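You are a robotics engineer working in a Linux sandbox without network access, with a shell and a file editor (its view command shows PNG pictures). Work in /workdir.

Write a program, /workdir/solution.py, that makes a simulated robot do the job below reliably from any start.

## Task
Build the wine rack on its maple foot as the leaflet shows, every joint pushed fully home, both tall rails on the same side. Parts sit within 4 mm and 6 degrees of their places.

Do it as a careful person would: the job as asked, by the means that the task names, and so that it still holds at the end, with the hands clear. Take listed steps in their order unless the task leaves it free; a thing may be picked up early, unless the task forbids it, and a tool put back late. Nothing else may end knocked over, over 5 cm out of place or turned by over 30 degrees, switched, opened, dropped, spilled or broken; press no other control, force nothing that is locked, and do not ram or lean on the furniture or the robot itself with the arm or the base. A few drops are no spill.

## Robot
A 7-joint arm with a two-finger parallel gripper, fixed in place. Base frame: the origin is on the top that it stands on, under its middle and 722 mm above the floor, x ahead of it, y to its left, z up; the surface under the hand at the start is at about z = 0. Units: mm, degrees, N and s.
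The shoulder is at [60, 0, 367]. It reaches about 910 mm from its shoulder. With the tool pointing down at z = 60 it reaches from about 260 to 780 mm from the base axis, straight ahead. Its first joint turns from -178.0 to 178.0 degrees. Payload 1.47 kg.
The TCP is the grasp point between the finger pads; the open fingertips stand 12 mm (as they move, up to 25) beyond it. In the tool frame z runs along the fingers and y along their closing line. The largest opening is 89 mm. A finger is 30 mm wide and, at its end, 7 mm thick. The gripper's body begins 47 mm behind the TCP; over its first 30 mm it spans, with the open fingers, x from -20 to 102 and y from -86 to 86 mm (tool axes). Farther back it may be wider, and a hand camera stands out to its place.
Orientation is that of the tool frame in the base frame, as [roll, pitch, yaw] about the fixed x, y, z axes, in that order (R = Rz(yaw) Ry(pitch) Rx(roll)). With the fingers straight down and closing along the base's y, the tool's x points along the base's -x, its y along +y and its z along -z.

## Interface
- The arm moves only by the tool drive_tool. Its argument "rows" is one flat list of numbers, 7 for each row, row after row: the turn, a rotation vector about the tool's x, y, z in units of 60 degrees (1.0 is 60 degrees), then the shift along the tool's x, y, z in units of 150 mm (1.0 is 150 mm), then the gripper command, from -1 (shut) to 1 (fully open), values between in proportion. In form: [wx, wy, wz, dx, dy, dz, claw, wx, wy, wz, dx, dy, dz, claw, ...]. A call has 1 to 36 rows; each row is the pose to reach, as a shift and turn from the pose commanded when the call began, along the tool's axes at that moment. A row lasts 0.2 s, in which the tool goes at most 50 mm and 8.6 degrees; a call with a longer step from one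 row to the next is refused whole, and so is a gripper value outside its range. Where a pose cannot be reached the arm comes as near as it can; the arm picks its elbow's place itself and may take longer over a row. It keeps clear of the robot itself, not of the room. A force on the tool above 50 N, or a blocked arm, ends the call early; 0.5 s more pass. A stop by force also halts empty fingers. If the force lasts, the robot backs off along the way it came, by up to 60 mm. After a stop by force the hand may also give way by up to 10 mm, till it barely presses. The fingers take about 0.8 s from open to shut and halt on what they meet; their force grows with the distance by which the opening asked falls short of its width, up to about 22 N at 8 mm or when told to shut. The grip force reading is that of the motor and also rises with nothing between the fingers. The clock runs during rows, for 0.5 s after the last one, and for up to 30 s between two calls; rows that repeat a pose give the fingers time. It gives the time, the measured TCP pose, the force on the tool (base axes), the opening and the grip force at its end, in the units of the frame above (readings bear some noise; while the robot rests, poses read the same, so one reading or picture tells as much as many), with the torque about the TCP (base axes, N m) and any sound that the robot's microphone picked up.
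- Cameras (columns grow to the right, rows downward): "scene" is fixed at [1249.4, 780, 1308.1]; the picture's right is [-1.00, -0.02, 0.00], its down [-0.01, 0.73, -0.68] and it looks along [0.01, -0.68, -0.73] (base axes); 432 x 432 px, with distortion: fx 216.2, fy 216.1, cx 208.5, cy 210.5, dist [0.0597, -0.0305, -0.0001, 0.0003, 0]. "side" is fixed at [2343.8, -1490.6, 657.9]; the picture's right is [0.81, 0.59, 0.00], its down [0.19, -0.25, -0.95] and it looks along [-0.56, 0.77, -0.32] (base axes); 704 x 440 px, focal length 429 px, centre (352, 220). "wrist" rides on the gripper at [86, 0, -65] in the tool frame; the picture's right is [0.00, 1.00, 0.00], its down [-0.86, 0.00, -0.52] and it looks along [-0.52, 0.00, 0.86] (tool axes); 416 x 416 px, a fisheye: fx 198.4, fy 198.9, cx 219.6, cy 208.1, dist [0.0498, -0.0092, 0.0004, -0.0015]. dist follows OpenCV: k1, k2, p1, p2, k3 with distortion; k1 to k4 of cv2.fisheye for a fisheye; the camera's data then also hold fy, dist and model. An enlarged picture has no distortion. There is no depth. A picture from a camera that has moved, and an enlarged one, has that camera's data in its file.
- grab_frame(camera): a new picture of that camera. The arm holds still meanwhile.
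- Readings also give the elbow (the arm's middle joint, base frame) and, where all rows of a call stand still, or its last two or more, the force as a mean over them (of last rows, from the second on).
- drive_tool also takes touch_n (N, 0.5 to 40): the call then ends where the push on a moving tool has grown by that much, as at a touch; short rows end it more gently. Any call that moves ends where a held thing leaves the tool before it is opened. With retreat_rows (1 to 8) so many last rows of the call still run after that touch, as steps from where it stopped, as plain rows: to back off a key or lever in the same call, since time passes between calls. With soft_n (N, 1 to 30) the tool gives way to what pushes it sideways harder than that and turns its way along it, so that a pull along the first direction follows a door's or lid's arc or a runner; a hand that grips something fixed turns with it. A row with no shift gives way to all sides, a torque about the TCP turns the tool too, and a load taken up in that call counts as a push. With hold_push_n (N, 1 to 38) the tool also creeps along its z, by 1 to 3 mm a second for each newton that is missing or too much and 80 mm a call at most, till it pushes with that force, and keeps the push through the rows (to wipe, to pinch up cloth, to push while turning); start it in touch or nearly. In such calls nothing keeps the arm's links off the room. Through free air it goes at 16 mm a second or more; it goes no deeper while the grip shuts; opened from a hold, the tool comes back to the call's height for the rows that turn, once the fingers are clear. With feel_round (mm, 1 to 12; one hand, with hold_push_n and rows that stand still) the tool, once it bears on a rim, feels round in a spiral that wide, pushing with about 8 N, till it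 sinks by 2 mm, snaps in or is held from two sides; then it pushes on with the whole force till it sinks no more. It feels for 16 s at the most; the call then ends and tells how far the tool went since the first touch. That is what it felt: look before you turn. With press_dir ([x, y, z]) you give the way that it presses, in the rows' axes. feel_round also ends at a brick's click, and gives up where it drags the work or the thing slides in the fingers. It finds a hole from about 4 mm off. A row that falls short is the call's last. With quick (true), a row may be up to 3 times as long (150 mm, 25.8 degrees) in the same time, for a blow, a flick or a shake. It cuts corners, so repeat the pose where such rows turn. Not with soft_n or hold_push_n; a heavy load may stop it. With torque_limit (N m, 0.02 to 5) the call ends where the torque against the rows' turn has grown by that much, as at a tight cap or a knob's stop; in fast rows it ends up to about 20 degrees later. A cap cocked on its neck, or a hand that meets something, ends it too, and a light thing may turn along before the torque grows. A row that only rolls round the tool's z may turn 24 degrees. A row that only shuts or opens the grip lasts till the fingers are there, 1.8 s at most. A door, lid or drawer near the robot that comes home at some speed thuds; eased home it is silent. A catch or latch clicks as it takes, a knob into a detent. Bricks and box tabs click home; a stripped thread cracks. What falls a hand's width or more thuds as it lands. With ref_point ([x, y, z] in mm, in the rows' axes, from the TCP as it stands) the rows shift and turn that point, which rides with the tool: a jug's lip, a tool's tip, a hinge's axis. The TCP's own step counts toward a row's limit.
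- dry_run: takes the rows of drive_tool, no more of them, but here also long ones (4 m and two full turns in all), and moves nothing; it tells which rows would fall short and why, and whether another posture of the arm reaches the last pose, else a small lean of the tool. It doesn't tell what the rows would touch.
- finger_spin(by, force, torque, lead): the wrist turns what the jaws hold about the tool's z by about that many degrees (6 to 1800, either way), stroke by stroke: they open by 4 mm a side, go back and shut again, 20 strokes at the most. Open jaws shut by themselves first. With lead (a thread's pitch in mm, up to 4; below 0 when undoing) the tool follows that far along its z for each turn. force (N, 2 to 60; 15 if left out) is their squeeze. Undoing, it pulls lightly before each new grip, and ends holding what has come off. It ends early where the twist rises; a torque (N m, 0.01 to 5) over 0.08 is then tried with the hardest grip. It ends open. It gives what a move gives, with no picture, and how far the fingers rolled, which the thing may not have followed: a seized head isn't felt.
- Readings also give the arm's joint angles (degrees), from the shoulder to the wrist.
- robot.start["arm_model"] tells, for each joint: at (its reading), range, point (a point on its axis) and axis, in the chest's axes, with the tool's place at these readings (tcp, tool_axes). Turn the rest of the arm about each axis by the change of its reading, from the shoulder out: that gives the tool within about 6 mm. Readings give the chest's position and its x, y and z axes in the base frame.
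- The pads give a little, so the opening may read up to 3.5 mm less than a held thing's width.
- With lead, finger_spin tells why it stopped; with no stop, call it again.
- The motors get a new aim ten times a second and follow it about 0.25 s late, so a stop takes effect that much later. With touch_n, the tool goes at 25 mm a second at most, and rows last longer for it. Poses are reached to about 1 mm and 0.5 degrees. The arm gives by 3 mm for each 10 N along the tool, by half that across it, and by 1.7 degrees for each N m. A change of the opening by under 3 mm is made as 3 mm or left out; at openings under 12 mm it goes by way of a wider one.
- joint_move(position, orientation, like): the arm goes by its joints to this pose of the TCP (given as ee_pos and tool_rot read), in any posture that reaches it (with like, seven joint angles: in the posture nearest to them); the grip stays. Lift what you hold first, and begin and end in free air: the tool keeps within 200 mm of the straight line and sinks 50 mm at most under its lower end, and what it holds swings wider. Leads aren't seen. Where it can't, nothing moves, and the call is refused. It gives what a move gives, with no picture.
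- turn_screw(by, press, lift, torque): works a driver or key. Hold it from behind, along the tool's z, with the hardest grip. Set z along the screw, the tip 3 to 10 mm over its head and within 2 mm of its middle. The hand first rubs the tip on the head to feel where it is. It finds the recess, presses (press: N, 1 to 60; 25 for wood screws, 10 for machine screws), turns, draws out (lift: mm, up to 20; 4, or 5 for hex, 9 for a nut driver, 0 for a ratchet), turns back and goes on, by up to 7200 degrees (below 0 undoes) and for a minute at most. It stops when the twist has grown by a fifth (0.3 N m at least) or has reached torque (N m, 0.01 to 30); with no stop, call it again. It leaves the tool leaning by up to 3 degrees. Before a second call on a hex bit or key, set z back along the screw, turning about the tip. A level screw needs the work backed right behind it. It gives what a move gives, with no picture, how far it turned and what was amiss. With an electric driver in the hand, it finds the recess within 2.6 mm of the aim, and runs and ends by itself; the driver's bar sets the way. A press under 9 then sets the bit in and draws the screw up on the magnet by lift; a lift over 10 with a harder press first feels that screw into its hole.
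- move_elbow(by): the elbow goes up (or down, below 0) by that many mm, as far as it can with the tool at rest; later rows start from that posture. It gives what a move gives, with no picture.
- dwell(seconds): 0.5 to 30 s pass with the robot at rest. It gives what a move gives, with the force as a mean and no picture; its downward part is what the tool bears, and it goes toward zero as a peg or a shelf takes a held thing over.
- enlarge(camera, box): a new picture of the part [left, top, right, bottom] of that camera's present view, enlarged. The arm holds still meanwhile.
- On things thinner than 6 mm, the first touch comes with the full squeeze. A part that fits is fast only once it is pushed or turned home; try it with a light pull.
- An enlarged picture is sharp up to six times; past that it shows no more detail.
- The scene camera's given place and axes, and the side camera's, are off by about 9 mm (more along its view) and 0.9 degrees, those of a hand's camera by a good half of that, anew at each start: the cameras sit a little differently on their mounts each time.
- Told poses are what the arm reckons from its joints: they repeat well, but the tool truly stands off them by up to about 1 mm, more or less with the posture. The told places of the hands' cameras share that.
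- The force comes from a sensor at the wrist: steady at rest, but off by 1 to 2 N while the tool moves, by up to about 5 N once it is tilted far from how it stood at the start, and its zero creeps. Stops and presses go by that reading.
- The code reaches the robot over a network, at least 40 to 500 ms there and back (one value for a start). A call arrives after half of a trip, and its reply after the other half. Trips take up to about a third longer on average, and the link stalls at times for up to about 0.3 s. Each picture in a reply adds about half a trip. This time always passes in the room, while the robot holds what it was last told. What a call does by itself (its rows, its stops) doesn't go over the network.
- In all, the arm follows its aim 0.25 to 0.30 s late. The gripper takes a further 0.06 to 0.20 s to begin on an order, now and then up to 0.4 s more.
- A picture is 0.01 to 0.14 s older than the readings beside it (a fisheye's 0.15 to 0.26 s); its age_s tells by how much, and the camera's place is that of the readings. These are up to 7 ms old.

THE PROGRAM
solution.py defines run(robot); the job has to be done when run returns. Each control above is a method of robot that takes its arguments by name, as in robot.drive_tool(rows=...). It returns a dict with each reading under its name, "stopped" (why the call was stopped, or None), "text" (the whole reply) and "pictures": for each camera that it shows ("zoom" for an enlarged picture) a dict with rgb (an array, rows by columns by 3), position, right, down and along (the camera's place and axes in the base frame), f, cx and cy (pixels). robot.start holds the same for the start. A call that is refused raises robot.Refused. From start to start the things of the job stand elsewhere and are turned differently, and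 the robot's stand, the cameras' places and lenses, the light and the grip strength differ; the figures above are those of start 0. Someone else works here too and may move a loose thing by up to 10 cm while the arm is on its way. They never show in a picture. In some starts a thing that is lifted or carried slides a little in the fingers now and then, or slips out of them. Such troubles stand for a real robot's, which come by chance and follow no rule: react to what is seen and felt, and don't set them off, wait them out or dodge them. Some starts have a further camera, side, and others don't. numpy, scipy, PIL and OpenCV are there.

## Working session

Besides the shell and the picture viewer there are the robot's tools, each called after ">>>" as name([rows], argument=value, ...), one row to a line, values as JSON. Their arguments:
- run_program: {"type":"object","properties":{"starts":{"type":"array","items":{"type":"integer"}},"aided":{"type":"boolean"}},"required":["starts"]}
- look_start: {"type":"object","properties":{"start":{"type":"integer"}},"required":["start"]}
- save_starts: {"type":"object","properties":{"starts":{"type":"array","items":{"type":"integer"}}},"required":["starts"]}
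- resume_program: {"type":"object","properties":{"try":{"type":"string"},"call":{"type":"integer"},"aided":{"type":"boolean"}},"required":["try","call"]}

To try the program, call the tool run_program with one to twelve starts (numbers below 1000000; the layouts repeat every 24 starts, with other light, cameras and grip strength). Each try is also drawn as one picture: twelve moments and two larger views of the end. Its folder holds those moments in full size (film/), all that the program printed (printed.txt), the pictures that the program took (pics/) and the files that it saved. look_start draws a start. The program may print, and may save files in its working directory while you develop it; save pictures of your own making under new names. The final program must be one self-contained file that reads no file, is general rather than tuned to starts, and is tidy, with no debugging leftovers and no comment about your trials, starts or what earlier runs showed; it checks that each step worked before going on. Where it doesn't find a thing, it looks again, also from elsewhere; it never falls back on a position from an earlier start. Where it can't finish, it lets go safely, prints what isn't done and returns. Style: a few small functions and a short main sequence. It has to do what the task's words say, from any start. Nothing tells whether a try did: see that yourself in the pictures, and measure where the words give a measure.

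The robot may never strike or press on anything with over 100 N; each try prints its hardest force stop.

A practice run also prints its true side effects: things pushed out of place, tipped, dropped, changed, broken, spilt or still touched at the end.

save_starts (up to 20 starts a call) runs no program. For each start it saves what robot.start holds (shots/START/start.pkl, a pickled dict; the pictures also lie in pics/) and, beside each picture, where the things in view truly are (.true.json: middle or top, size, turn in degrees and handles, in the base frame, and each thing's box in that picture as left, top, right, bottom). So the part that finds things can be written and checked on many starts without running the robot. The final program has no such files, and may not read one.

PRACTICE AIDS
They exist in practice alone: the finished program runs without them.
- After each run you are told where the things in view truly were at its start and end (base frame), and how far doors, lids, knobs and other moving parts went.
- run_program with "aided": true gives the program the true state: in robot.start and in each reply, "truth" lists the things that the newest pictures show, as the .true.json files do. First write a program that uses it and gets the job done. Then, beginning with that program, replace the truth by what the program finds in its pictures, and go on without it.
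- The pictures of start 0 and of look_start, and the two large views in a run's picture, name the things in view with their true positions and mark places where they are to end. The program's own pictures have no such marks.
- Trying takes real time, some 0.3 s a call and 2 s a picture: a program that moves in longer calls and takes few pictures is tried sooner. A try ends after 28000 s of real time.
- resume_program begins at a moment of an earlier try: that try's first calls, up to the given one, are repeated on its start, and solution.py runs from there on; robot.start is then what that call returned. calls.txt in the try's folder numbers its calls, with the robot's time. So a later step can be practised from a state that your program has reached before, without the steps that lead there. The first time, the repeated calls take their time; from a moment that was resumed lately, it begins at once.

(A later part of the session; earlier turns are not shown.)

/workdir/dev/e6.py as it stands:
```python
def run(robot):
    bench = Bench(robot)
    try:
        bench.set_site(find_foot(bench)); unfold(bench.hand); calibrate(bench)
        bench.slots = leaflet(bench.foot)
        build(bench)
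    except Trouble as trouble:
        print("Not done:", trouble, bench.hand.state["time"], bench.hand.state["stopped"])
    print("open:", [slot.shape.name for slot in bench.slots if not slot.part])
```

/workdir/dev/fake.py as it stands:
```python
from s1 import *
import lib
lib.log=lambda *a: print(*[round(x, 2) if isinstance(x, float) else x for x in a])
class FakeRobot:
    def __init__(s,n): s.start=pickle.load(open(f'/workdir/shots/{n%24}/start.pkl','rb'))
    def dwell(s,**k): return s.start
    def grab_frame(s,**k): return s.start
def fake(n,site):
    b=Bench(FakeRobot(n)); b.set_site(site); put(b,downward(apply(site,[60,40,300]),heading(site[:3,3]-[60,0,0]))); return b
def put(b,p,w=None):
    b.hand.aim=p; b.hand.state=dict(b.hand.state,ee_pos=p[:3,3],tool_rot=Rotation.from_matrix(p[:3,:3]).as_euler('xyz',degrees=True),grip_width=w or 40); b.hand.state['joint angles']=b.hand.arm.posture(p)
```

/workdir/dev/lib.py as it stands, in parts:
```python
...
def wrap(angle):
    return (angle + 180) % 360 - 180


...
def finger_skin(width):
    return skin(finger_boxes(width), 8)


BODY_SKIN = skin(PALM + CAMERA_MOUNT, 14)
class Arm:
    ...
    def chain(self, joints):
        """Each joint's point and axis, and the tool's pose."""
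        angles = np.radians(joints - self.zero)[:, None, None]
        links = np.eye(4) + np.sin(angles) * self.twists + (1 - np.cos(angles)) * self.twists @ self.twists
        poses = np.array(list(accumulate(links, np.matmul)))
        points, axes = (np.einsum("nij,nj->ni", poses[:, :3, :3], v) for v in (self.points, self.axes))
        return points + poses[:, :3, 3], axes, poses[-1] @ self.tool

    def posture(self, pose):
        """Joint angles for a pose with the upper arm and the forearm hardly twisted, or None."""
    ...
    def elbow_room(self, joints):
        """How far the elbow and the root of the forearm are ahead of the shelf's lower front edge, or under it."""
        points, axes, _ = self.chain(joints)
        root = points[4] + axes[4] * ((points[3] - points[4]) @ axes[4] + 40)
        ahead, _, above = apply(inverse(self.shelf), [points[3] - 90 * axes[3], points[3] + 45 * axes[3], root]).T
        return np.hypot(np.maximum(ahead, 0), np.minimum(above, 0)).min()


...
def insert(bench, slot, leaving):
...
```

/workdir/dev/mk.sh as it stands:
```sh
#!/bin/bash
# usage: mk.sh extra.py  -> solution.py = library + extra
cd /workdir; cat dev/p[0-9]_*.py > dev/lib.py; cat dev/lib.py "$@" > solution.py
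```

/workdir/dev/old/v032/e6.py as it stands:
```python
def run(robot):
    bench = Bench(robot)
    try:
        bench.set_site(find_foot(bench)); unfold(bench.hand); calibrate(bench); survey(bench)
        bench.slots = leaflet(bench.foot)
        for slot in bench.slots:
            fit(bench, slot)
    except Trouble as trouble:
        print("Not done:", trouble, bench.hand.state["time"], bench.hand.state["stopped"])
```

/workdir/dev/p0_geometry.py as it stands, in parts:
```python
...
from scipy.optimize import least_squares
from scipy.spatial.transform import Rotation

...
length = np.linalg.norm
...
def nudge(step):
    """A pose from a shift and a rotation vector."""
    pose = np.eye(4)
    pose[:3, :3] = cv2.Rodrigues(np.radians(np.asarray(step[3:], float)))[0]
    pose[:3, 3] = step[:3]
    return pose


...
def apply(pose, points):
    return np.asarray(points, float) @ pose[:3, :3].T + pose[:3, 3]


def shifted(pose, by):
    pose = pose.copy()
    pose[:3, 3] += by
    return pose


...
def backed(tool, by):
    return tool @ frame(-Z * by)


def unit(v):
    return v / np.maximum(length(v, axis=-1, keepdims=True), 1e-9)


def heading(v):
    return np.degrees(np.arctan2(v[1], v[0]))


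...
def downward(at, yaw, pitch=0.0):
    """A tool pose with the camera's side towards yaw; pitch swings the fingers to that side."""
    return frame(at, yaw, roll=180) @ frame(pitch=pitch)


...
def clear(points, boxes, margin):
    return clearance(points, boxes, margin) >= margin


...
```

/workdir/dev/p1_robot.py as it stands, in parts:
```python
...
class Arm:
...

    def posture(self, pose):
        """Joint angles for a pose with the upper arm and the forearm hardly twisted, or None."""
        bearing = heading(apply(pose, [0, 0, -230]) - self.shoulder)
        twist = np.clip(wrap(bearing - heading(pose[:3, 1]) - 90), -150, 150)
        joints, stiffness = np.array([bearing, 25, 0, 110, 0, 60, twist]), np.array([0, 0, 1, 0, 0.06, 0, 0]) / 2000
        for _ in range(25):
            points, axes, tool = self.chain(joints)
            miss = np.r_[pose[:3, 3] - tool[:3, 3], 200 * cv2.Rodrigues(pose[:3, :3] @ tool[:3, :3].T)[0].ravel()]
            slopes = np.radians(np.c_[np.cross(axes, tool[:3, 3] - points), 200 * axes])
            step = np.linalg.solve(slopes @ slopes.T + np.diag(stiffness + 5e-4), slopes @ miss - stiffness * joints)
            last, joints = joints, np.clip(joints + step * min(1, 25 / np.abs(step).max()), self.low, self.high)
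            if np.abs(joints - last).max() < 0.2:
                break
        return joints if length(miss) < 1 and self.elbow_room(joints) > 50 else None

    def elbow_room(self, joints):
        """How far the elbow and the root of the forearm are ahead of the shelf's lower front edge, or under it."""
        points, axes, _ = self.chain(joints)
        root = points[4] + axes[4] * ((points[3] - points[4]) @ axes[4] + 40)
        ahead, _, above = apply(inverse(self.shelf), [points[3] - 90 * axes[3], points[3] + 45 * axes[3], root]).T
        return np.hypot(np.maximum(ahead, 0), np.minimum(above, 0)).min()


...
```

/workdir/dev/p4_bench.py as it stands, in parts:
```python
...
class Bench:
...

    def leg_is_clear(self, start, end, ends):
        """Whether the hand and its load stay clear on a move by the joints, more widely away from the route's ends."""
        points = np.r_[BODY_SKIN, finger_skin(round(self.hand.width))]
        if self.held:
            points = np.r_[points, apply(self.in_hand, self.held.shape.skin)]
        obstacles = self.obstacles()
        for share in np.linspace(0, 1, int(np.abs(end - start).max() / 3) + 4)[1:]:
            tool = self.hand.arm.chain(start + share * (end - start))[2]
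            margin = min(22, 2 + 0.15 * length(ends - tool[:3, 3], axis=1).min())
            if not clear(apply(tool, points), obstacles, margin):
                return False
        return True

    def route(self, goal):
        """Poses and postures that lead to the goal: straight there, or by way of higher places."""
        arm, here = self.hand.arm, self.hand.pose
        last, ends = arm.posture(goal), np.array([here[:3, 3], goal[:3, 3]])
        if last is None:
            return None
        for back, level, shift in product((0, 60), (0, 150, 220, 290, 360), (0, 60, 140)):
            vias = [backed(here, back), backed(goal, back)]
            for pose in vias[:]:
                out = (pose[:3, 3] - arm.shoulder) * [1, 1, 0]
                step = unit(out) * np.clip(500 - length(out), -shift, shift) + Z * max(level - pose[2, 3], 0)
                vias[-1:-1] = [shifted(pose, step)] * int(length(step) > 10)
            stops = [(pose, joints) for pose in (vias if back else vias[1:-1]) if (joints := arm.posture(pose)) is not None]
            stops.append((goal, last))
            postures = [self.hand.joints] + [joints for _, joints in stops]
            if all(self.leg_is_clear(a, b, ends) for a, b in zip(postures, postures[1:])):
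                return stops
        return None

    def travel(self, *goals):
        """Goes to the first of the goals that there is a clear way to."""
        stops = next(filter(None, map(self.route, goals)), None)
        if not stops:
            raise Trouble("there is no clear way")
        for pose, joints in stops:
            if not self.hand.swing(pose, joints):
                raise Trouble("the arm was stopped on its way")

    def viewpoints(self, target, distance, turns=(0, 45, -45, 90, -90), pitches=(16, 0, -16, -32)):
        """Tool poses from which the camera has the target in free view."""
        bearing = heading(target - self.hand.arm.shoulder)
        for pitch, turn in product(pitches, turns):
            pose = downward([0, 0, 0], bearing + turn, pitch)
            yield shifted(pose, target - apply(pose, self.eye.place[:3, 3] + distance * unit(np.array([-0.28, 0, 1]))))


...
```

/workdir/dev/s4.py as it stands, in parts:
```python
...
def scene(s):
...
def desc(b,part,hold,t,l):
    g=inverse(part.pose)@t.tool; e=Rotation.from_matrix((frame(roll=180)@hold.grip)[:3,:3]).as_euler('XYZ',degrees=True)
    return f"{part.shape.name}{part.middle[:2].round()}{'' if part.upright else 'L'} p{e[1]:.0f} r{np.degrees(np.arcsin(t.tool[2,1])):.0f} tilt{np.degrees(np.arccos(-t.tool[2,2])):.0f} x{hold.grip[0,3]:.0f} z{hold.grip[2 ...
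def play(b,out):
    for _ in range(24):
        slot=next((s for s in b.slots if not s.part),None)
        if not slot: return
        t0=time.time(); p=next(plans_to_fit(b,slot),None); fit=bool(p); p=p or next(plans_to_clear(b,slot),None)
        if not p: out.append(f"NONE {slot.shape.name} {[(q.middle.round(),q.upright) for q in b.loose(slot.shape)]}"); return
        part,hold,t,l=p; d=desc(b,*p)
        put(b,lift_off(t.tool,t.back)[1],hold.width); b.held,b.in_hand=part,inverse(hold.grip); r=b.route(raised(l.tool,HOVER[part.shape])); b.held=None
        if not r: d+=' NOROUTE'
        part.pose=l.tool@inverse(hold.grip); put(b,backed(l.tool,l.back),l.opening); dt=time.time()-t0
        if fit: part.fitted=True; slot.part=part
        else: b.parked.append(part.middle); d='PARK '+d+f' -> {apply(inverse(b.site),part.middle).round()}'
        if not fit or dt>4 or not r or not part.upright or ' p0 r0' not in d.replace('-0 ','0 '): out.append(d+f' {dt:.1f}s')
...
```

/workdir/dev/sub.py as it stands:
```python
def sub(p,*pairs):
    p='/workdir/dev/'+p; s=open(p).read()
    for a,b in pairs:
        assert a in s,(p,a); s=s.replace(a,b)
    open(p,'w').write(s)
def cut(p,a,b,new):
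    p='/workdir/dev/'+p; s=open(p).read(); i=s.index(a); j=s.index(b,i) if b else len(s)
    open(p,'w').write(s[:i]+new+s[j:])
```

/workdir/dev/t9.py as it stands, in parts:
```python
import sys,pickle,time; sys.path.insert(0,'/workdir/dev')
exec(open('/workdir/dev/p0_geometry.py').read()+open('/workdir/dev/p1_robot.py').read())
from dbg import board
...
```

```bash
cd /workdir/dev; python3 - <<'E'
from sub import *
cut('p4_bench.py','    def leg_is_clear','    def travel','''    def leg_is_clear(self, start, end, ends):
        """Whether the hand and its load stay clear on a move by the joints, more widely away from the route's ends."""
        points = np.r_[BODY_SKIN, finger_skin(round(self.hand.width))]
        if self.held:
            points = np.r_[points, apply(self.in_hand, self.held.shape.skin)]
        obstacles, span = self.obstacles(), np.abs(end - start)
        for share in np.linspace(1, 0, int(span.max() / 3) + 3, endpoint=False) if span.any() else [1]:
            joints = start + share * (end - start)
            tool = self.hand.arm.chain(joints)[2]
            margin = min(22, 2 + 0.15 * length(ends - tool[:3, 3], axis=1).min())
            if not clear(apply(tool, points), obstacles, margin) or self.hand.arm.elbow_room(joints) < 40:
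                return False
        return span[0] < 75

    def detours(self, pose):
        """Poses above and round a pose, some of them leaning towards the robot or away from it."""
        tangent = unit(np.cross(Z, pose[:3, 3] - self.hand.arm.shoulder))
        yield backed(pose, 60)
        for i, (x, y, z, lean) in enumerate(np.random.default_rng(0).uniform([-1, -1, 0, -1], 1, (70, 4))):
            size = 60 + 3 * i
            turn = nudge([0, 0, 0, *tangent * lean * 25])
            yield shifted(turn @ shifted(pose, -pose[:3, 3]), pose[:3, 3] + size * np.array([x, y, 1.2 * z]))

    def route(self, goal):
        """Poses and postures that lead to the goal: straight there, or the shortest clear way through detours."""
        arm, here = self.hand.arm, self.hand.pose
        stops, ends = [(here, self.hand.joints), (goal, arm.posture(goal))], np.array([here[:3, 3], goal[:3, 3]])

        @lru_cache(maxsize=None)
        def passable(a, b):
            return self.leg_is_clear(stops[a][1], stops[b][1], ends)
        if stops[1][1] is None or not passable(1, 1):
            return None
        if passable(0, 1):
            return stops[1:]
        for pose in [*self.detours(here), *self.detours(goal)]:
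            if (joints := arm.posture(pose)) is not None and self.leg_is_clear(joints, joints, ends):
                stops.append((pose, joints))
        places = np.array([[*pose[:3, 3], *3 * joints] for pose, joints in stops])
        costs = length(places[:, None] - places, axis=2) + 150
        while (before := dijkstra(costs, indices=0, return_predecessors=True)[1])[1] >= 0:
            path = [1]
            while path[0]:
                path.insert(0, before[path[0]])
            blocked = next((leg for leg in zip(path, path[1:]) if not passable(*leg)), None)
            if not blocked:
                return [stops[i] for i in path[1:]]
            costs[blocked] = np.inf
        return None

''')
sub('p0_geometry.py',("from scipy.spatial","from scipy.sparse.csgraph import dijkstra\nfrom scipy.spatial"))
sub('fake.py',("put(b,downward(apply(site,[60,40,300]),heading(site[:3,3]-[60,0,0])))","put(b,next(p for p in b.viewpoints(apply(site,[100,100,0]),340) if b.hand.arm.posture(p) is not None))"))
sub('s4.py',("np.arccos(-t.tool[2,2])","np.arccos(min(1,-t.tool[2,2]))"),("Pool(4)","Pool(2)"),("        if not r: d+=' NOROUTE'\n","        d+=f' legs{len(r)}' if r else ' NOROUTE'\n"))
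E
./mk.sh dev/e6.py; export OMP_NUM_THREADS=1 OPENBLAS_NUM_THREADS=1; time python3 s4.py 0 1 7 8 13 14 19 20 21 23
```

```text
0 29s
   post[410. -22.] p-15 r0 tilt15 x-1 z143 o26/26 b55/55 j7 8/-3 legs1 0.3s
   post[340. -22.] p-30 r0 tilt30 x2 z144 o26/26 b55/55 j7 -2/15 legs2 1.3s
   post[270. -22.] p-45 r0 tilt45 x7 z143 o26/26 b55/55 j7 -2/3 legs2 2.3s
   runner[ 375. -143.] p-15 r0 tilt15 x-1 z32 o40/40 b55/55 j7 -12/-29 legs2 0.9s
   tall rail[ 375. -697.] p35 r0 tilt35 x-46 z59 o28/28 b55/55 j7 -97/-152 legs2 1.4s
   low rail[ 375. -753.] p30 r18 tilt35 x-44 z53 o33/33 b55/55 j7 -105/-162 legs2 3.2s
   finial[249. -63.] p-10 r0 tilt10 x-0 z30 o40/40 b35/55 j7 5/-47 legs2 1.2s
   PARK finial[ 156. -116.]L p65 r0 tilt25 x-20 z16 o49/49 b35/55 j7 7/-168 legs1 -> [ 90. 253.  12.] 2.7s
   PARK finial[ 435. -137.]L p80 r0 tilt10 x-17 z23 o40/40 b55/55 j7 -169/-169 legs1 -> [ 90. 253.  12.] 1.3s
   PARK finial[ 435. -137.]L p80 r0 tilt10 x-17 z23 o40/40 b55/55 j7 -169/-169 legs1 -> [ 90. 253.  12.] 1.0s
   PARK finial[ 435. -137.]L p80 r0 tilt10 x-17 z23 o40/40 b55/55 j7 -169/-169 legs1 -> [ 90. 253.  12.] 1.3s
   PARK finial[ 435. -137.]L p80 r0 tilt10 x-17 z23 o40/40 b55/55 j7 -169/-169 legs1 -> [ 90. 253.  12.] 1.3s
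   PARK finial[ 435. -137.]L p80 r0 tilt10 x-17 z23 o40/40 b55/55 j7 -169/-169 legs1 -> [ 90. 253.  12.] 1.1s
   PARK finial[ 435. -137.]L p80 r0 tilt10 x-17 z23 o40/40 b55/55 j7 -169/-169 legs1 -> [ 90. 253.  12.] 1.0s
   PARK finial[ 435. -137.]L p80 r0 tilt10 x-17 z23 o40/40 b55/55 j7 -169/-169 legs1 -> [ 90. 253.  12.] 1.0s
   PARK finial[ 435. -137.]L p80 r0 tilt10 x-17 z23 o40/40 b55/55 j7 -169/-169 legs1 -> [ 90. 253.  12.] 1.2s
   PARK finial[ 435. -137.]L p80 r0 tilt10 x-17 z23 o40/40 b55/55 j7 -169/-169 legs1 -> [ 90. 253.  12.] 1.3s
   PARK finial[ 435. -137.]L p80 r0 tilt10 x-17 z23 o40/40 b55/55 j7 -169/-169 legs1 -> [ 90. 253.  12.] 1.3s
1 22s
   post[305. 274.] p-15 r0 tilt15 x-1 z143 o26/26 b55/55 j7 2/1 legs1 0.3s
   post[256. 225.] p-30 r0 tilt30 x2 z144 o26/26 b55/55 j7 2/-4 legs2 1.2s
   post[206. 175.] p-45 r0 tilt45 x7 z143 o26/26 b55/55 j7 6/-0 legs2 1.6s
   runner[365.  99.] p-15 r0 tilt15 x24 z32 o40/40 b55/55 j7 -8/-23 legs2 0.7s
   tall rail[ 758. -228.] p15 r0 tilt15 x1 z58 o28/28 b55/55 j7 -75/67 legs2 0.9s
   low rail[ 798. -267.] p35 r10 tilt36 x-46 z39 o28/28 b35/55 j7 -107/-161 legs2 2.0s
   finial[247. 153.] p35 r0 tilt35 x-4 z43 o40/40 b55/55 j7 170/165 legs2 9.6s
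7 21s
   post[305. 274.] p-15 r0 tilt15 x-1 z143 o26/26 b55/55 j7 2/1 legs1 0.3s
   post[256. 225.] p-30 r0 tilt30 x2 z144 o26/26 b55/55 j7 2/-4 legs2 1.3s
   post[206. 175.] p-45 r0 tilt45 x7 z143 o26/26 b55/55 j7 6/-0 legs2 2.0s
   runner[366. 164.] p-15 r0 tilt15 x24 z32 o40/40 b55/55 j7 -9/-23 legs2 1.0s
   tall rail[ 758. -228.] p15 r0 tilt15 x1 z58 o28/28 b55/55 j7 -75/67 legs2 1.1s
   low rail[ 798. -267.] p35 r10 tilt36 x-46 z39 o28/28 b35/55 j7 -107/-161 legs2 3.2s
   finial[541. 153.] p-20 r0 tilt20 x-1 z31 o40/40 b55/55 j7 -7/-41 legs1 1.5s
   finial[255.  58.] p-10 r0 tilt10 x-0 z30 o40/40 b35/55 j7 0/-43 legs3 3.9s
   NONE finial [(array([305., -21.,  15.]), np.True_)]
8 43s
   PARK tall rail[ 375. -697.] p30 r0 tilt30 x-44 z75 o22/28 b55/55 j7 -92/168 legs3 -> [ 30. 225.  33.] 11.7s
   low rail[ 372. -670.] p15 r0 tilt15 x1 z39 o28/28 b55/55 j7 -76/52 legs1 0.5s
   post[410. -22.] p-15 r0 tilt15 x-1 z143 o26/26 b55/55 j7 8/-3 legs2 0.5s
   post[340. -22.] p-30 r0 tilt30 x2 z144 o26/26 b55/55 j7 -2/15 legs2 1.4s
   post[270. -22.] p-45 r0 tilt45 x7 z143 o26/26 b55/55 j7 -2/3 legs2 2.3s
   PARK finial[ 445. -140.] p-10 r0 tilt10 x6 z30 o40/30 b55/55 j7 -72/-9 legs1 -> [ 90. 295.  15.] 2.0s
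   PARK finial[ 515. -259.] p0 r0 tilt0 x0 z28 o40/30 b55/55 j7 2/12 legs2 -> [  0. 295.  15.] 1.8s
   PARK finial[261. -97.] p-10 r0 tilt10 x-0 z30 o30/40 b35/55 j7 -4/-86 legs3 -> [  30. -251.   15.] 2.6s
   PARK tall rail[ 375. -165.] p0 r0 tilt0 x0 z55 o28/28 b55/55 j7 -28/-28 legs1 -> [ 30. 225.  33.] 2.3s
   PARK finial[345. -95.] p0 r0 tilt0 x0 z28 o30/30 b55/55 j7 12/12 legs1 -> [  0. 295.  15.] 1.5s
   PARK finial[435. -95.] p0 r0 tilt0 x0 z28 o30/30 b55/55 j7 -14/-14 legs1 -> [ 90. 295.  15.] 1.2s
   PARK tall rail[ 375. -165.] p0 r0 tilt0 x0 z55 o28/28 b55/55 j7 -28/-28 legs1 -> [ 30. 225.  33.] 1.2s
   PARK finial[345. -95.] p0 r0 tilt0 x0 z28 o30/30 b55/55 j7 12/12 legs1 -> [  0. 295.  15.] 1.5s
   PARK finial[435. -95.] p0 r0 tilt0 x0 z28 o30/30 b55/55 j7 -14/-14 legs1 -> [ 90. 295.  15.] 1.2s
   PARK tall rail[ 375. -165.] p0 r0 tilt0 x0 z55 o28/28 b55/55 j7 -28/-28 legs1 -> [ 30. 225.  33.] 1.6s
   PARK finial[345. -95.] p0 r0 tilt0 x0 z28 o30/30 b55/55 j7 12/12 legs1 -> [  0. 295.  15.] 1.4s
   PARK finial[435. -95.] p0 r0 tilt0 x0 z28 o30/30 b55/55 j7 -14/-14 legs1 -> [ 90. 295.  15.] 1.3s
   PARK tall rail[ 375. -165.] p0 r0 tilt0 x0 z55 o28/28 b55/55 j7 -28/-28 legs1 -> [ 30. 225.  33.] 1.3s
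   PARK finial[345. -95.] p0 r0 tilt0 x0 z28 o30/30 b55/55 j7 12/12 legs1 -> [  0. 295.  15.] 1.5s
   PARK finial[435. -95.] p0 r0 tilt0 x0 z28 o30/30 b55/55 j7 -14/-14 legs1 -> [ 90. 295.  15.] 1.2s
   PARK tall rail[ 375. -165.] p0 r0 tilt0 x0 z55 o28/28 b55/55 j7 -28/-28 legs1 -> [ 30. 225.  33.] 1.1s
13 30s
   post[410. -22.] p-15 r0 tilt15 x-1 z143 o26/26 b55/55 j7 8/-3 legs1 0.3s
   post[340. -22.] p-30 r0 tilt30 x2 z144 o26/26 b55/55 j7 -2/15 legs2 1.2s
   post[270. -22.] p-45 r0 tilt45 x7 z143 o26/26 b55/55 j7 -2/3 legs2 1.9s
   runner[ 375. -143.] p-15 r0 tilt15 x-1 z32 o40/40 b55/55 j7 -12/-29 legs2 1.0s
   tall rail[ 375. -697.] p35 r0 tilt35 x-46 z59 o28/28 b55/55 j7 -97/-152 legs2 1.7s
   low rail[ 389. -767.] p30 r18 tilt35 x-44 z53 o33/33 b55/55 j7 -93/-162 legs2 4.6s
   finial[ 492. -252.] p-20 r0 tilt20 x-1 z31 o40/40 b55/55 j7 -22/-45 legs1 0.8s
   PARK finial[185.  20.]L p65 r0 tilt25 x-20 z15 o49/49 b35/55 j7 1/96 legs2 -> [ 90. 253.  12.] 1.9s
   PARK finial[ 435. -137.]L p80 r0 tilt10 x-17 z23 o40/40 b55/55 j7 -169/-169 legs1 -> [ 90. 253.  12.] 1.4s
   PARK finial[ 435. -137.]L p80 r0 tilt10 x-17 z23 o40/40 b55/55 j7 -169/-169 legs1 -> [ 90. 253.  12.] 1.5s
   PARK finial[ 435. -137.]L p80 r0 tilt10 x-17 z23 o40/40 b55/55 j7 -169/-169 legs1 -> [ 90. 253.  12.] 1.3s
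   PARK finial[ 435. -137.]L p80 r0 tilt10 x-17 z23 o40/40 b55/55 j7 -169/-169 legs1 -> [ 90. 253.  12.] 1.2s
   PARK finial[ 435. -137.]L p80 r0 tilt10 x-17 z23 o40/40 b55/55 j7 -169/-169 legs1 -> [ 90. 253.  12.] 1.0s
   PARK finial[ 435. -137.]L p80 r0 tilt10 x-17 z23 o40/40 b55/55 j7 -169/-169 legs1 -> [ 90. 253.  12.] 1.0s
   PARK finial[ 435. -137.]L p80 r0 tilt10 x-17 z23 o40/40 b55/55 j7 -169/-169 legs1 -> [ 90. 253.  12.] 1.0s
   PARK finial[ 435. -137.]L p80 r0 tilt10 x-17 z23 o40/40 b55/55 j7 -169/-169 legs1 -> [ 90. 253.  12.] 1.2s
   PARK finial[ 435. -137.]L p80 r0 tilt10 x-17 z23 o40/40 b55/55 j7 -169/-169 legs1 -> [ 90. 253.  12.] 1.1s
   PARK finial[ 435. -137.]L p80 r0 tilt10 x-17 z23 o40/40 b55/55 j7 -169/-169 legs1 -> [ 90. 253.  12.] 0.9s
14 18s
   post[410. -22.] p-15 r0 tilt15 x-1 z143 o26/26 b55/55 j7 8/-3 legs1 0.3s
   post[340. -22.] p-30 r0 tilt30 x2 z144 o26/26 b55/55 j7 -2/15 legs2 1.5s
   post[270. -22.] p-45 r0 tilt45 x7 z143 o26/26 b55/55 j7 -2/3 legs2 2.3s
   runner[ 375. -143.] p-15 r0 tilt15 x-1 z32 o40/40 b55/55 j7 -12/-29 legs2 0.7s
   tall rail[ 375. -697.] p35 r0 tilt35 x-46 z59 o28/28 b55/55 j7 -97/-152 legs2 1.1s
   low rail[ 375. -753.] p30 r18 tilt35 x-44 z53 o33/33 b55/55 j7 -105/-162 legs2 3.2s
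   finial[ 549. -352.] p-10 r0 tilt10 x-0 z30 o40/40 b35/55 j7 132/-48 legs2 1.3s
   finial[ 508. -284.] p-10 r0 tilt10 x-0 z30 o40/40 b55/55 j7 1/-28 legs2 0.6s
   finial[ 549. -238.] p-30 r0 tilt30 x2 z32 o40/30 b55/55 j7 -14/-29 legs2 1.0s
   NONE finial [(array([ 201., -234.,   15.]), np.True_)]
19 51s
   post[410.  28.] p-15 r0 tilt15 x-1 z143 o26/26 b55/55 j7 -7/1 legs1 0.2s
   post[340.  28.] p-30 r0 tilt30 x2 z144 o26/26 b55/55 j7 3/5 legs2 0.9s
   post[270.  28.] p-45 r0 tilt45 x7 z143 o26/26 b55/55 j7 -2/-1 legs2 2.1s
   runner[ 375. -150.] p15 r0 tilt15 x-24 z42 o40/40 b55/55 j7 -13/156 legs2 6.1s
   tall rail[ 375. -647.] p15 r0 tilt15 x1 z58 o28/28 b55/55 j7 -77/-169 legs2 1.1s
   PARK low rail[ 375. -703.] p-15 r-10 tilt18 x-1 z38 o28/28 b55/55 j7 102/-2 legs2 -> [ 30. 323.  24.] 3.6s
   PARK finial[450. -64.] p0 r0 tilt0 x0 z28 o30/40 b55/55 j7 41/-3 legs1 -> [ 30. 239.  15.] 2.1s
   PARK finial[266. -86.] p-10 r0 tilt10 x-0 z30 o40/40 b35/55 j7 -1/-2 legs3 -> [  30. -251.   15.] 3.9s
   PARK finial[ 459. -114.] p0 r0 tilt0 x0 z28 o40/40 b55/55 j7 -1/-2 legs1 -> [ 90. 225.  15.] 3.6s
   PARK low rail[375. -17.] p-15 r0 tilt15 x-1 z39 o28/28 b55/55 j7 -2/-3 legs1 -> [ 30. 309.  24.] 3.1s
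   PARK finial[ 375. -101.] p0 r0 tilt0 x0 z28 o40/40 b55/55 j7 -3/-5 legs1 -> [  0. 239.  15.] 2.8s
   PARK finial[ 345. -101.] p0 r0 tilt0 x0 z28 o40/40 b55/55 j7 -5/-5 legs1 -> [  0. 239.  15.] 2.6s
   PARK finial[ 435. -115.] p0 r0 tilt0 x0 z28 o40/40 b55/55 j7 -2/-0 legs1 -> [ 90. 239.  15.] 2.5s
   PARK low rail[375. -31.] p0 r0 tilt0 x0 z36 o28/22 b55/55 j7 -6/-22 legs1 -> [ 30. 211.  24.] 2.6s
   PARK low rail[ 375. -129.] p0 r0 tilt0 x0 z36 o22/22 b55/55 j7 -22/-22 legs1 -> [ 30. 211.  24.] 1.8s
   PARK finial[ 345. -101.] p0 r0 tilt0 x0 z28 o40/40 b55/55 j7 -110/3 legs1 -> [  0. 281.  15.] 1.8s
   PARK finial[345. -59.] p0 r0 tilt0 x0 z28 o40/40 b55/55 j7 3/3 legs1 -> [  0. 281.  15.] 1.8s
   PARK finial[ 435. -101.] p0 r0 tilt0 x0 z28 o40/40 b55/55 j7 -105/6 legs1 -> [ 90. 281.  15.] 2.1s
   PARK finial[435. -59.] p0 r0 tilt0 x0 z28 o40/40 b55/55 j7 6/6 legs1 -> [ 90. 281.  15.] 2.3s
   PARK finial[345. -59.] p0 r0 tilt0 x0 z28 o40/40 b55/55 j7 3/3 legs1 -> [  0. 281.  15.] 2.3s
20 31s
   post[410. -22.] p-15 r0 tilt15 x-1 z143 o26/26 b55/55 j7 8/-3 legs1 0.2s
   post[340. -22.] p-30 r0 tilt30 x2 z144 o26/26 b55/55 j7 -2/15 legs2 1.0s
   post[270. -22.] p-45 r0 tilt45 x7 z143 o26/26 b55/55 j7 -2/3 legs2 1.9s
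   runner[430. -82.] p-15 r0 tilt15 x-1 z32 o40/40 b55/55 j7 -13/-29 legs2 0.5s
   tall rail[ 375. -697.] p35 r0 tilt35 x-46 z59 o28/28 b55/55 j7 -97/-152 legs2 1.8s
   low rail[ 375. -753.] p30 r18 tilt35 x-44 z53 o33/33 b55/55 j7 -105/-162 legs2 4.4s
   finial[356.  24.] p-10 r0 tilt10 x-0 z30 o40/40 b55/55 j7 29/-47 legs2 1.4s
   PARK finial[183. -11.]L p65 r0 tilt25 x-20 z15 o49/49 b35/55 j7 5/65 legs2 -> [ 90. 253.  12.] 2.6s
   PARK finial[ 435. -137.]L p80 r-0 tilt10 x-17 z23 o40/40 b55/55 j7 -169/-169 legs1 -> [ 90. 253.  12.] 2.2s
   PARK finial[ 435. -137.]L p80 r0 tilt10 x-17 z23 o40/40 b55/55 j7 -169/-169 legs1 -> [ 90. 253.  12.] 1.3s
   PARK finial[ 435. -137.]L p80 r0 tilt10 x-17 z23 o40/40 b55/55 j7 -169/-169 legs1 -> [ 90. 253.  12.] 1.3s
   PARK finial[ 435. -137.]L p80 r0 tilt10 x-17 z23 o40/40 b55/55 j7 -169/-169 legs1 -> [ 90. 253.  12.] 1.3s
   PARK finial[ 435. -137.]L p80 r0 tilt10 x-17 z23 o40/40 b55/55 j7 -169/-169 legs1 -> [ 90. 253.  12.] 1.3s
   PARK finial[ 435. -137.]L p80 r0 tilt10 x-17 z23 o40/40 b55/55 j7 -169/-169 legs1 -> [ 90. 253.  12.] 1.2s
   PARK finial[ 435. -137.]L p80 r0 tilt10 x-17 z23 o40/40 b55/55 j7 -169/-169 legs1 -> [ 90. 253.  12.] 1.3s
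   PARK finial[ 435. -137.]L p80 r0 tilt10 x-17 z23 o40/40 b55/55 j7 -169/-169 legs1 -> [ 90. 253.  12.] 1.3s
   PARK finial[ 435. -137.]L p80 r0 tilt10 x-17 z23 o40/40 b55/55 j7 -169/-169 legs1 -> [ 90. 253.  12.] 1.3s
   PARK finial[ 435. -137.]L p80 r0 tilt10 x-17 z23 o40/40 b55/55 j7 -169/-169 legs1 -> [ 90. 253.  12.] 1.4s
21 31s
   post[410. -22.] p-15 r0 tilt15 x-1 z143 o26/26 b55/55 j7 8/-3 legs1 0.3s
   post[340. -22.] p-30 r0 tilt30 x2 z144 o26/26 b55/55 j7 -2/15 legs2 1.4s
   post[270. -22.] p-45 r0 tilt45 x7 z143 o26/26 b55/55 j7 -2/3 legs2 2.0s
   runner[ 375. -143.] p-15 r0 tilt15 x-1 z32 o40/40 b55/55 j7 -12/-29 legs2 0.9s
   tall rail[ 375. -697.] p35 r0 tilt35 x-46 z59 o28/28 b55/55 j7 -97/-152 legs2 1.5s
   low rail[ 375. -753.] p30 r18 tilt35 x-44 z53 o33/33 b55/55 j7 -105/-162 legs2 4.1s
   finial[ 221. -161.] p-10 r0 tilt10 x-0 z30 o40/40 b35/55 j7 -3/-47 NOROUTE 2.0s
   PARK finial[ 160. -110.]L p65 r0 tilt25 x-20 z14 o49/49 b55/55 j7 4/5 legs2 -> [ 90. 253.  12.] 2.3s
   PARK finial[ 435. -137.]L p80 r0 tilt10 x-17 z23 o40/40 b55/55 j7 -169/-169 legs1 -> [ 90. 253.  12.] 1.2s
   PARK finial[ 435. -137.]L p80 r0 tilt10 x-17 z23 o40/40 b55/55 j7 -169/-169 legs1 -> [ 90. 253.  12.] 1.1s
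   PARK finial[ 435. -137.]L p80 r0 tilt10 x-17 z23 o40/40 b55/55 j7 -169/-169 legs1 -> [ 90. 253.  12.] 1.5s
   PARK finial[ 435. -137.]L p80 r0 tilt10 x-17 z23 o40/40 b55/55 j7 -169/-169 legs1 -> [ 90. 253.  12.] 1.5s
   PARK finial[ 435. -137.]L p80 r0 tilt10 x-17 z23 o40/40 b55/55 j7 -169/-169 legs1 -> [ 90. 253.  12.] 1.3s
   PARK finial[ 435. -137.]L p80 r0 tilt10 x-17 z23 o40/40 b55/55 j7 -169/-169 legs1 -> [ 90. 253.  12.] 1.2s
   PARK finial[ 435. -137.]L p80 r0 tilt10 x-17 z23 o40/40 b55/55 j7 -169/-169 legs1 -> [ 90. 253.  12.] 1.2s
   PARK finial[ 435. -137.]L p80 r0 tilt10 x-17 z23 o40/40 b55/55 j7 -169/-169 legs1 -> [ 90. 253.  12.] 1.2s
   PARK finial[ 435. -137.]L p80 r0 tilt10 x-17 z23 o40/40 b55/55 j7 -169/-169 legs1 -> [ 90. 253.  12.] 1.1s
   PARK finial[ 435. -137.]L p80 r0 tilt10 x-17 z23 o40/40 b55/55 j7 -169/-169 legs1 -> [ 90. 253.  12.] 1.2s
23 14s
   post[410.  28.] p-15 r0 tilt15 x-1 z143 o26/26 b55/55 j7 13/1 legs1 0.2s
   post[340.  28.] p-30 r0 tilt30 x2 z144 o26/26 b55/55 j7 3/5 legs2 1.0s
   post[270.  28.] p-45 r0 tilt45 x7 z143 o26/26 b55/55 j7 -2/-1 legs2 2.2s
   runner[375. -93.] p-15 r0 tilt15 x24 z32 o40/40 b55/55 j7 -8/-23 legs2 0.9s
   low rail[ 375. -703.] p35 r10 tilt36 x-4 z39 o28/28 b55/55 j7 -106/-162 legs2 2.3s
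   finial[ 507. -227.] p-10 r0 tilt10 x-0 z30 o40/40 b55/55 j7 -2/-45 legs1 1.0s
   NONE finial [(array([ 189., -173.,   12.]), np.False_)]
real	2m33.256s
user	4m48.255s
sys	0m0.136s
```

```bash
cd /workdir/dev; python3 - <<'E'
from sub import *
cut('p1_robot.py','    def posture','    def elbow_room','''    def solve(self, pose, swing):
        """Joint angles that come nearest to a pose with the third joint near swing, and whether they reach it."""
        bearing = heading(apply(pose, [0, 0, -230]) - self.shoulder)
        twist = np.clip(wrap(bearing - heading(pose[:3, 1]) - 90), -150, 150)
        joints = seed = np.array([bearing - swing, 25, swing, 110, 0, 60, twist])
        stiffness = np.array([0, 0, 1, 0, 0.06, 0, 0]) / 2000
        for _ in range(20):
            points, axes, tool = self.chain(joints)
            miss = np.r_[pose[:3, 3] - tool[:3, 3], 200 * cv2.Rodrigues(pose[:3, :3] @ tool[:3, :3].T)[0].ravel()]
            slopes = np.radians(np.c_[np.cross(axes, tool[:3, 3] - points), 200 * axes])
            step = np.linalg.solve(slopes @ slopes.T + np.diag(stiffness + 5e-4), slopes @ miss + stiffness * (seed - joints))
            last, joints = joints, np.clip(joints + step * min(1, 25 / np.abs(step).max()), self.low, self.high)
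            if np.abs(joints - last).max() < 0.2:
                break
        return joints, length(miss) < 1

    def posture(self, pose):
        """Joint angles for a pose, or None. The elbow stays up, unless it has to swing aside to keep off the shelf."""
        side = np.sign(wrap(heading(pose[:3, 3] - self.shoulder) - heading(self.shelf[:3, 0])))
        best, least = None, 55
        for swing in side * np.array([0, 60, 100]):
            joints, reached = self.solve(pose, swing)
            if reached and self.elbow_room(joints) > least:
                best, least = joints, self.elbow_room(joints)
            if least > 85 or joints[3] < 90:
                break
        return best

''')
E
./mk.sh dev/e6.py; cat > /tmp/q.py <<'E'
import sys; sys.path.insert(0,'/workdir/dev')
from s4 import *
for s in (0,1):
  b=scene(s); arm=b.hand.arm
  for z in (28,85,150,220,280):
    print('z',z)
    for y in (100,0,-100,-200,-300,-400):
        row=''
        for x in range(160,520,40):
            j=arm.posture(downward([x,y,z],heading(np.array([x-60,y]))))
            row+='      .        ' if j is None else '%3d %4d %3d %3d|'%(j[1],j[2],j[4],arm.elbow_room(j))
        print('%5d'%y,row)
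  break
E
python3 /tmp/q.py
```

```text
z 28
  100       .         37   52  58 254| 19    0   0 173| 19    0   0 181| 20    0   0 192| 22    0   0 206| 25    0   0 221| 28    0   0 239| 31    0   0 257|
    0       .              .         35   51  59 242| 19    0   0 210| 20    0   0 213| 21    0   0 222| 24    0   0 234| 27    0   0 249| 30    0   0 266|
 -100       .         38  -52 -58 224| 19    0   0 154| 19    0   0 164| 20    0   0 178| 22    0   0 193| 25    0   0 210| 28    0   0 228| 31    0   0 248|
 -200  35  -51 -76 153| 19    0   0  96| 20    0   0 113| 21    0   0 132| 23    0   0 151| 25    0   0 171| 28    0   0 192| 31    0   0 213| 34    0   0 235|
 -300  45  -55  88 249| 23    0   0  93| 24    0   0 108| 26    0   0 125| 28    0   0 144| 30    0   0 165| 33    0   0 187| 36    0   0 210| 40    0   0 234|
 -400  29    0   0 105| 30    0   0 112| 32    0   0 124| 34    0   0 139| 36    0   0 156| 38    0   0 176| 41    0   0 198| 44    0   0 222| 48    0   0 247|
z 85
  100       .              .              .          3  101 -27  97|  3    0   0 107|  7    0   0 132| 12    0   0 157| 16    0   0 182| 21    0   0 207|
    0       .              .              .          8  103 -50  75|  0    0   0 114|  5    0   0 140| 10    0   0 164| 15    0   0 189| 20    0   0 213|
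 -100       .              .              .          4 -101  27  84|  3    0   0  92|  7    0   0 119| 12    0   0 145| 16    0   0 171| 21    0   0 197|
 -200       .              .          4  -57  24  65| 12  -55  42 114|  9    0   0  90| 13    0   0 114| 17    0   0 139| 21    0   0 164| 25    0   0 191|
 -300  17  -55  47  94| 20  -55  50 120| 24  -55  52 147| 28  -55  54 175| 17    0   0  99| 20    0   0 121| 24    0   0 144| 27    0   0 169| 31    0   0 195|
 -400  35  -55  56 171| 37  -55  57 189| 22    0   0  88| 24    0   0 102| 26    0   0 119| 29    0   0 140| 33    0   0 162| 36    0   0 187| 40    0   0 213|
z 150
  100       .              .         69  107 -70 178| 53  107 -65 124| 37  106 -56  98| 22  104 -40  95| -1    0   0  91|  5    0   0 122| 10    0   0 153|
    0       .              .              .         62  107 -69 146| 45  106 -61  86| 29  105 -48  68| 12  102 -24  93|  3    0   0 125|  9    0   0 157|
 -100       .              .         69 -107  70 136| 53 -107  65  90| 37 -106  56  75| 22 -104  40  80|  5 -100  10  85|  5    0   0 112| 10    0   0 144|
 -200  61 -107  68 195| 52 -107  65 155| 41 -106  59 122| 30 -105  49  98| 18 -103  33  80|  0 -100   0  59|  5    0   0  86| 10    0   0 115| 15    0   0 144|
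 -300  22 -104  40  87| 16 -103  31  67|      .              .         11  -58  18  85| 19  -57  28 128| 14    0   0 102| 18    0   0 129| 23    0   0 156|
 -400  15  -58  24  67| 18  -57  28  89| 22  -57  31 115| 27  -57  35 143| 17    0   0  85| 21    0   0 105| 24    0   0 127| 28    0   0 153| 33    0   0 180|
z 220
  100       .        111  122 -60 396| 97  119 -62 322| 83  116 -62 250| 69  114 -60 186| 54  111 -54 137| 38  108 -45 109| 20  103 -27  99|  1    0   0 107|
    0       .              .        108  121 -61 350| 92  118 -62 280| 76  115 -61 202| 60  112 -57 135| 44  109 -49  89| 27  105 -34  81|  0    0   0 108|
 -100       .        111 -122  60 356| 97 -119  62 279| 83 -116  62 206| 69 -114  60 143| 54 -111  54 100| 38 -108  45  82| 20 -103  27  82|  1    0   0  98|
 -200  90 -118  62 333| 82 -116  62 277| 72 -114  60 222| 61 -112  57 173| 49 -110  52 134| 36 -107  43 106| 19 -103  26  83|  2  -60   3  76|  7    0   0 104|
 -300  54 -111  54 215| 48 -110  51 183| 40 -108  46 149| 31 -106  38 113| 18 -103  24  76|      .         10  -59  12  88| 10    0   0  94| 16    0   0 123|
 -400       .              .              .         45  -87  52 217| 17  -58  20  98| 23  -58  25 133| 17    0   0  99| 22    0   0 124| 27    0   0 152|
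z 280
  100 110  142 -41 415|104  137 -46 370| 96  132 -51 324| 87  127 -54 276| 77  123 -54 226| 66  119 -53 180| 53  115 -48 140| 38  110 -39 113| 18  103 -21 100|
    0       .        110  142 -40 330|102  135 -48 303| 93  130 -52 270| 82  125 -54 230| 71  121 -54 176| 58  116 -50 128| 44  111 -43  93| 25  105 -28  86|
 -100 110 -142  41 380|104 -137  46 332| 96 -132  51 283| 87 -127  54 233| 77 -123  54 182| 66 -119  53 137| 53 -115  48 102| 38 -110  39  84| 18 -103  21  82|
 -200  92 -129  53 353| 87 -127  54 309| 80 -124  54 262| 72 -121  54 216| 62 -118  52 173| 51 -114  47 137| 38 -109  39 108| 20 -104  23  83|  4  -60   4  83|
 -300  66 -119  53 269| 61 -117  51 237| 55 -115  49 202| 47 -112  45 166| 37 -109  38 129| 23 -105  26  89|      .         10  -59  10  90| 11    0   0 102|
 -400  29 -107  32 116| 23 -105  26  88|      .              .         39  -90  43 186| 15  -59  15  91| 22  -58  22 128| 17    0   0 107| 23    0   0 136|
```

```bash
cd /workdir/dev; python3 - <<'E'
from sub import *
cut('p1_robot.py','    def solve','    def elbow_room','''    def solve(self, pose, swing):
        """Joint angles that come nearest to a pose with the elbow's axis tilted by swing, and whether they reach it."""
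        bearing = heading(apply(pose, [0, 0, -230]) - self.shoulder)
        twist, third = np.clip(wrap(bearing - heading(pose[:3, 1]) - 90), -150, 150), 80 * np.sign(swing)
        joints = np.array([bearing - third, 25, third, 110, 0, 60, twist])
        for _ in range(20):
            points, axes, tool = self.chain(joints)
            miss = np.r_[pose[:3, 3] - tool[:3, 3], 200 * cv2.Rodrigues(pose[:3, :3] @ tool[:3, :3].T)[0].ravel()]
            slopes = np.radians(np.c_[np.cross(axes, tool[:3, 3] - points), 200 * axes])
            tilting = np.cross(axes, axes[3])[:, 2] * (np.arange(7) < 3) if swing else np.eye(7)[2]
            tilt = np.degrees(axes[3, 2]) if swing else joints[2]
            rows = np.vstack([slopes.T, 0.03 * tilting, 0.005 * np.eye(7)[4], 0.02 * np.eye(7)])
            step = np.linalg.solve(rows.T @ rows, rows[:8].T @ np.r_[miss, 0.03 * (swing - tilt), -0.005 * joints[4]])
            last, joints = joints, np.clip(joints + step * min(1, 25 / np.abs(step).max()), self.low, self.high)
            if np.abs(joints - last).max() < 0.2:
                break
        return joints, length(miss) < 1

    def posture(self, pose):
        """Joint angles for a pose, or None. The elbow stays up, unless it has to swing aside to keep off the shelf."""
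        side = np.sign(wrap(heading(pose[:3, 3] - self.shoulder) - heading(self.shelf[:3, 0])))
        best, least = None, 55
        for swing in side * np.array([0, 15, 28, 42]):
            joints, reached = self.solve(pose, swing)
            if reached and self.elbow_room(joints) > least:
                best, least = joints, self.elbow_room(joints)
            if least > 85 or joints[3] < 90:
                break
        return best

''')
E
./mk.sh dev/e6.py; time python3 /tmp/q.py
```

```text
z 28
  100       .              .         19    0   0 173| 19    0   0 181| 20    0   0 192| 22    0   0 206| 25    0   0 221| 28    0   0 239| 31    0   0 257|
    0       .              .              .         19    0   0 210| 20    0   0 213| 21    0   0 222| 24    0   0 234| 27    0   0 249| 30    0   0 266|
 -100       .              .         19    0   0 154| 19    0   0 164| 20    0   0 178| 22    0   0 193| 25    0   0 210| 28    0   0 228| 31    0   0 248|
 -200  23  -30 -51  85| 19    0   0  96| 20    0   0 113| 21    0   0 132| 23    0   0 151| 25    0   0 171| 28    0   0 192| 31    0   0 213| 34    0   0 235|
 -300  26  -20  65 129| 23    0   0  93| 24    0   0 108| 26    0   0 125| 28    0   0 144| 30    0   0 165| 33    0   0 187| 36    0   0 210| 40    0   0 234|
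 -400  29    0   0 105| 30    0   0 112| 32    0   0 124| 34    0   0 139| 36    0   0 156| 38    0   0 176| 41    0   0 198| 44    0   0 222| 48    0   0 247|
z 85
  100       .              .         26   89 -77 118|  2  113 -19  92|  3    0   0 107|  7    0   0 132| 12    0   0 157| 16    0   0 182| 21    0   0 207|
    0       .              .              .         24   86 -74  87|  0    0   0 114|  5    0   0 140| 10    0   0 164| 15    0   0 189| 20    0   0 213|
 -100       .              .         26  -89  77 109| 45  -82  84 151|  3    0   0  92|  7    0   0 119| 12    0   0 145| 16    0   0 171| 21    0   0 197|
 -200  24  -85  74 124| 45  -81  83 207| 45  -79  81 212| 28  -70  66 167|  9    0   0  90| 13    0   0 114| 17    0   0 139| 21    0   0 164| 25    0   0 191|
 -300  29  -67  64 155| 16  -46  40  95| 17  -42  38 111| 19  -38  36 128| 17    0   0  99| 20    0   0 121| 24    0   0 144| 27    0   0 169| 31    0   0 195|
 -400  24  -35  34 100| 25  -33  33 114| 22    0   0  88| 24    0   0 102| 26    0   0 119| 29    0   0 140| 33    0   0 162| 36    0   0 187| 40    0   0 213|
z 150
  100       .              .              .         47  110 -61 104| 45  102 -62 121| 27  100 -46 105| -1    0   0  91|  5    0   0 122| 10    0   0 153|
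    0       .              .              .         50  115 -60  97| 46  106 -62  90| 44   98 -62  98| 13  101 -26  93|  3    0   0 125|  9    0   0 157|
 -100       .              .              .         47 -110  61  71| 45 -102  62  94| 27 -100  46  89| 13  -91  26  98|  5    0   0 112| 10    0   0 144|
 -200  49 -114  60 133| 47 -109  61 133| 46 -104  62 140| 28 -107  46  90| 27  -96  46 111| 13  -87  26  92|  5    0   0  86| 10    0   0 115| 15    0   0 144|
 -300  27 -100  46 112| 27  -96  46 118| 27  -90  45 127| 27  -83  45 138| 14  -65  25  99| 17  -54  25 120| 14    0   0 102| 18    0   0 129| 23    0   0 156|
 -400  28  -72  43 133| 29  -69  43 142| 19  -50  25  96| 20  -45  24 110| 17    0   0  85| 21    0   0 105| 24    0   0 127| 28    0   0 153| 33    0   0 180|
z 220
  100       .              .         58  146 -31 103| 47  141 -33  85| 53  120 -50 114| 49  113 -51 118| 46  105 -51 134| 14  109 -19  89|  1    0   0 107|
    0       .              .         79  134 -44 192| 54  145 -31  87| 56  123 -49 117| 51  116 -50 100| 47  108 -51  98| 45  100 -51 115|  0    0   0 108|
 -100       .              .         58 -146  31 101| 60 -126  48  98| 53 -120  49  78| 49 -113  51  83| 46 -105  51 103| 28 -100  36  94|  1    0   0  98|
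 -200  64 -129  47 159| 59 -126  48 135| 55 -121  49 123| 51 -116  50 121| 48 -110  51 129| 46 -104  51 142| 28  -99  36 106| 14  -84  19  98|  7    0   0 104|
 -300  34 -124  35  94| 32 -120  35  92| 30 -114  36  95| 28 -107  36 103| 28  -99  36 116| 27  -89  35 130| 15  -69  19 102| 10    0   0  94| 16    0   0 123|
 -400  27  -93  36 117| 27  -90  35 122| 27  -85  35 129| 28  -79  35 137| 17  -58  19  97| 19  -49  19 115| 17    0   0  99| 22    0   0 124| 27    0   0 152|
z 280
  100  82  165 -14 170| 71  164 -15 124| 65  149 -28 116| 55  145 -29  90| 61  127 -45 140| 55  122 -46 127| 50  115 -46 129| 30  113 -31  89| 14  106 -17  94|
    0  99  165 -14 248| 83  165 -14 173| 68  163 -15 113| 61  147 -28  98| 65  130 -44 135| 58  124 -45 121| 52  118 -46 104| 48  110 -46 107| 28  104 -31  90|
 -100  82 -165  14 171| 71 -164  15 124| 65 -149  28 116| 55 -145  29  89| 62 -127  45 104| 55 -122  46  88| 50 -115  46  92| 47 -108  47 109| 28 -100  31  97|
 -200  54 -161  16  98| 55 -145  29  89| 63 -129  44 153| 58 -125  45 134| 54 -120  46 128| 50 -114  46 132| 47 -108  47 143| 28 -101  31 104| 14  -82  17 100|
 -300  39 -133  31  98| 37 -130  31  90| 35 -125  31  87| 32 -119  31  88| 30 -112  31  97| 28 -103  31 110| 27  -93  31 125| 15  -71  17 104| 11    0   0 102|
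 -400  29 -107  31 112| 28 -103  31 114| 28  -98  31 117| 27  -92  31 124| 27  -85  31 132| 16  -62  17  96| 19  -50  17 115| 17    0   0 107| 23    0   0 136|
real	0m2.537s
user	0m2.669s
sys	0m0.064s
```

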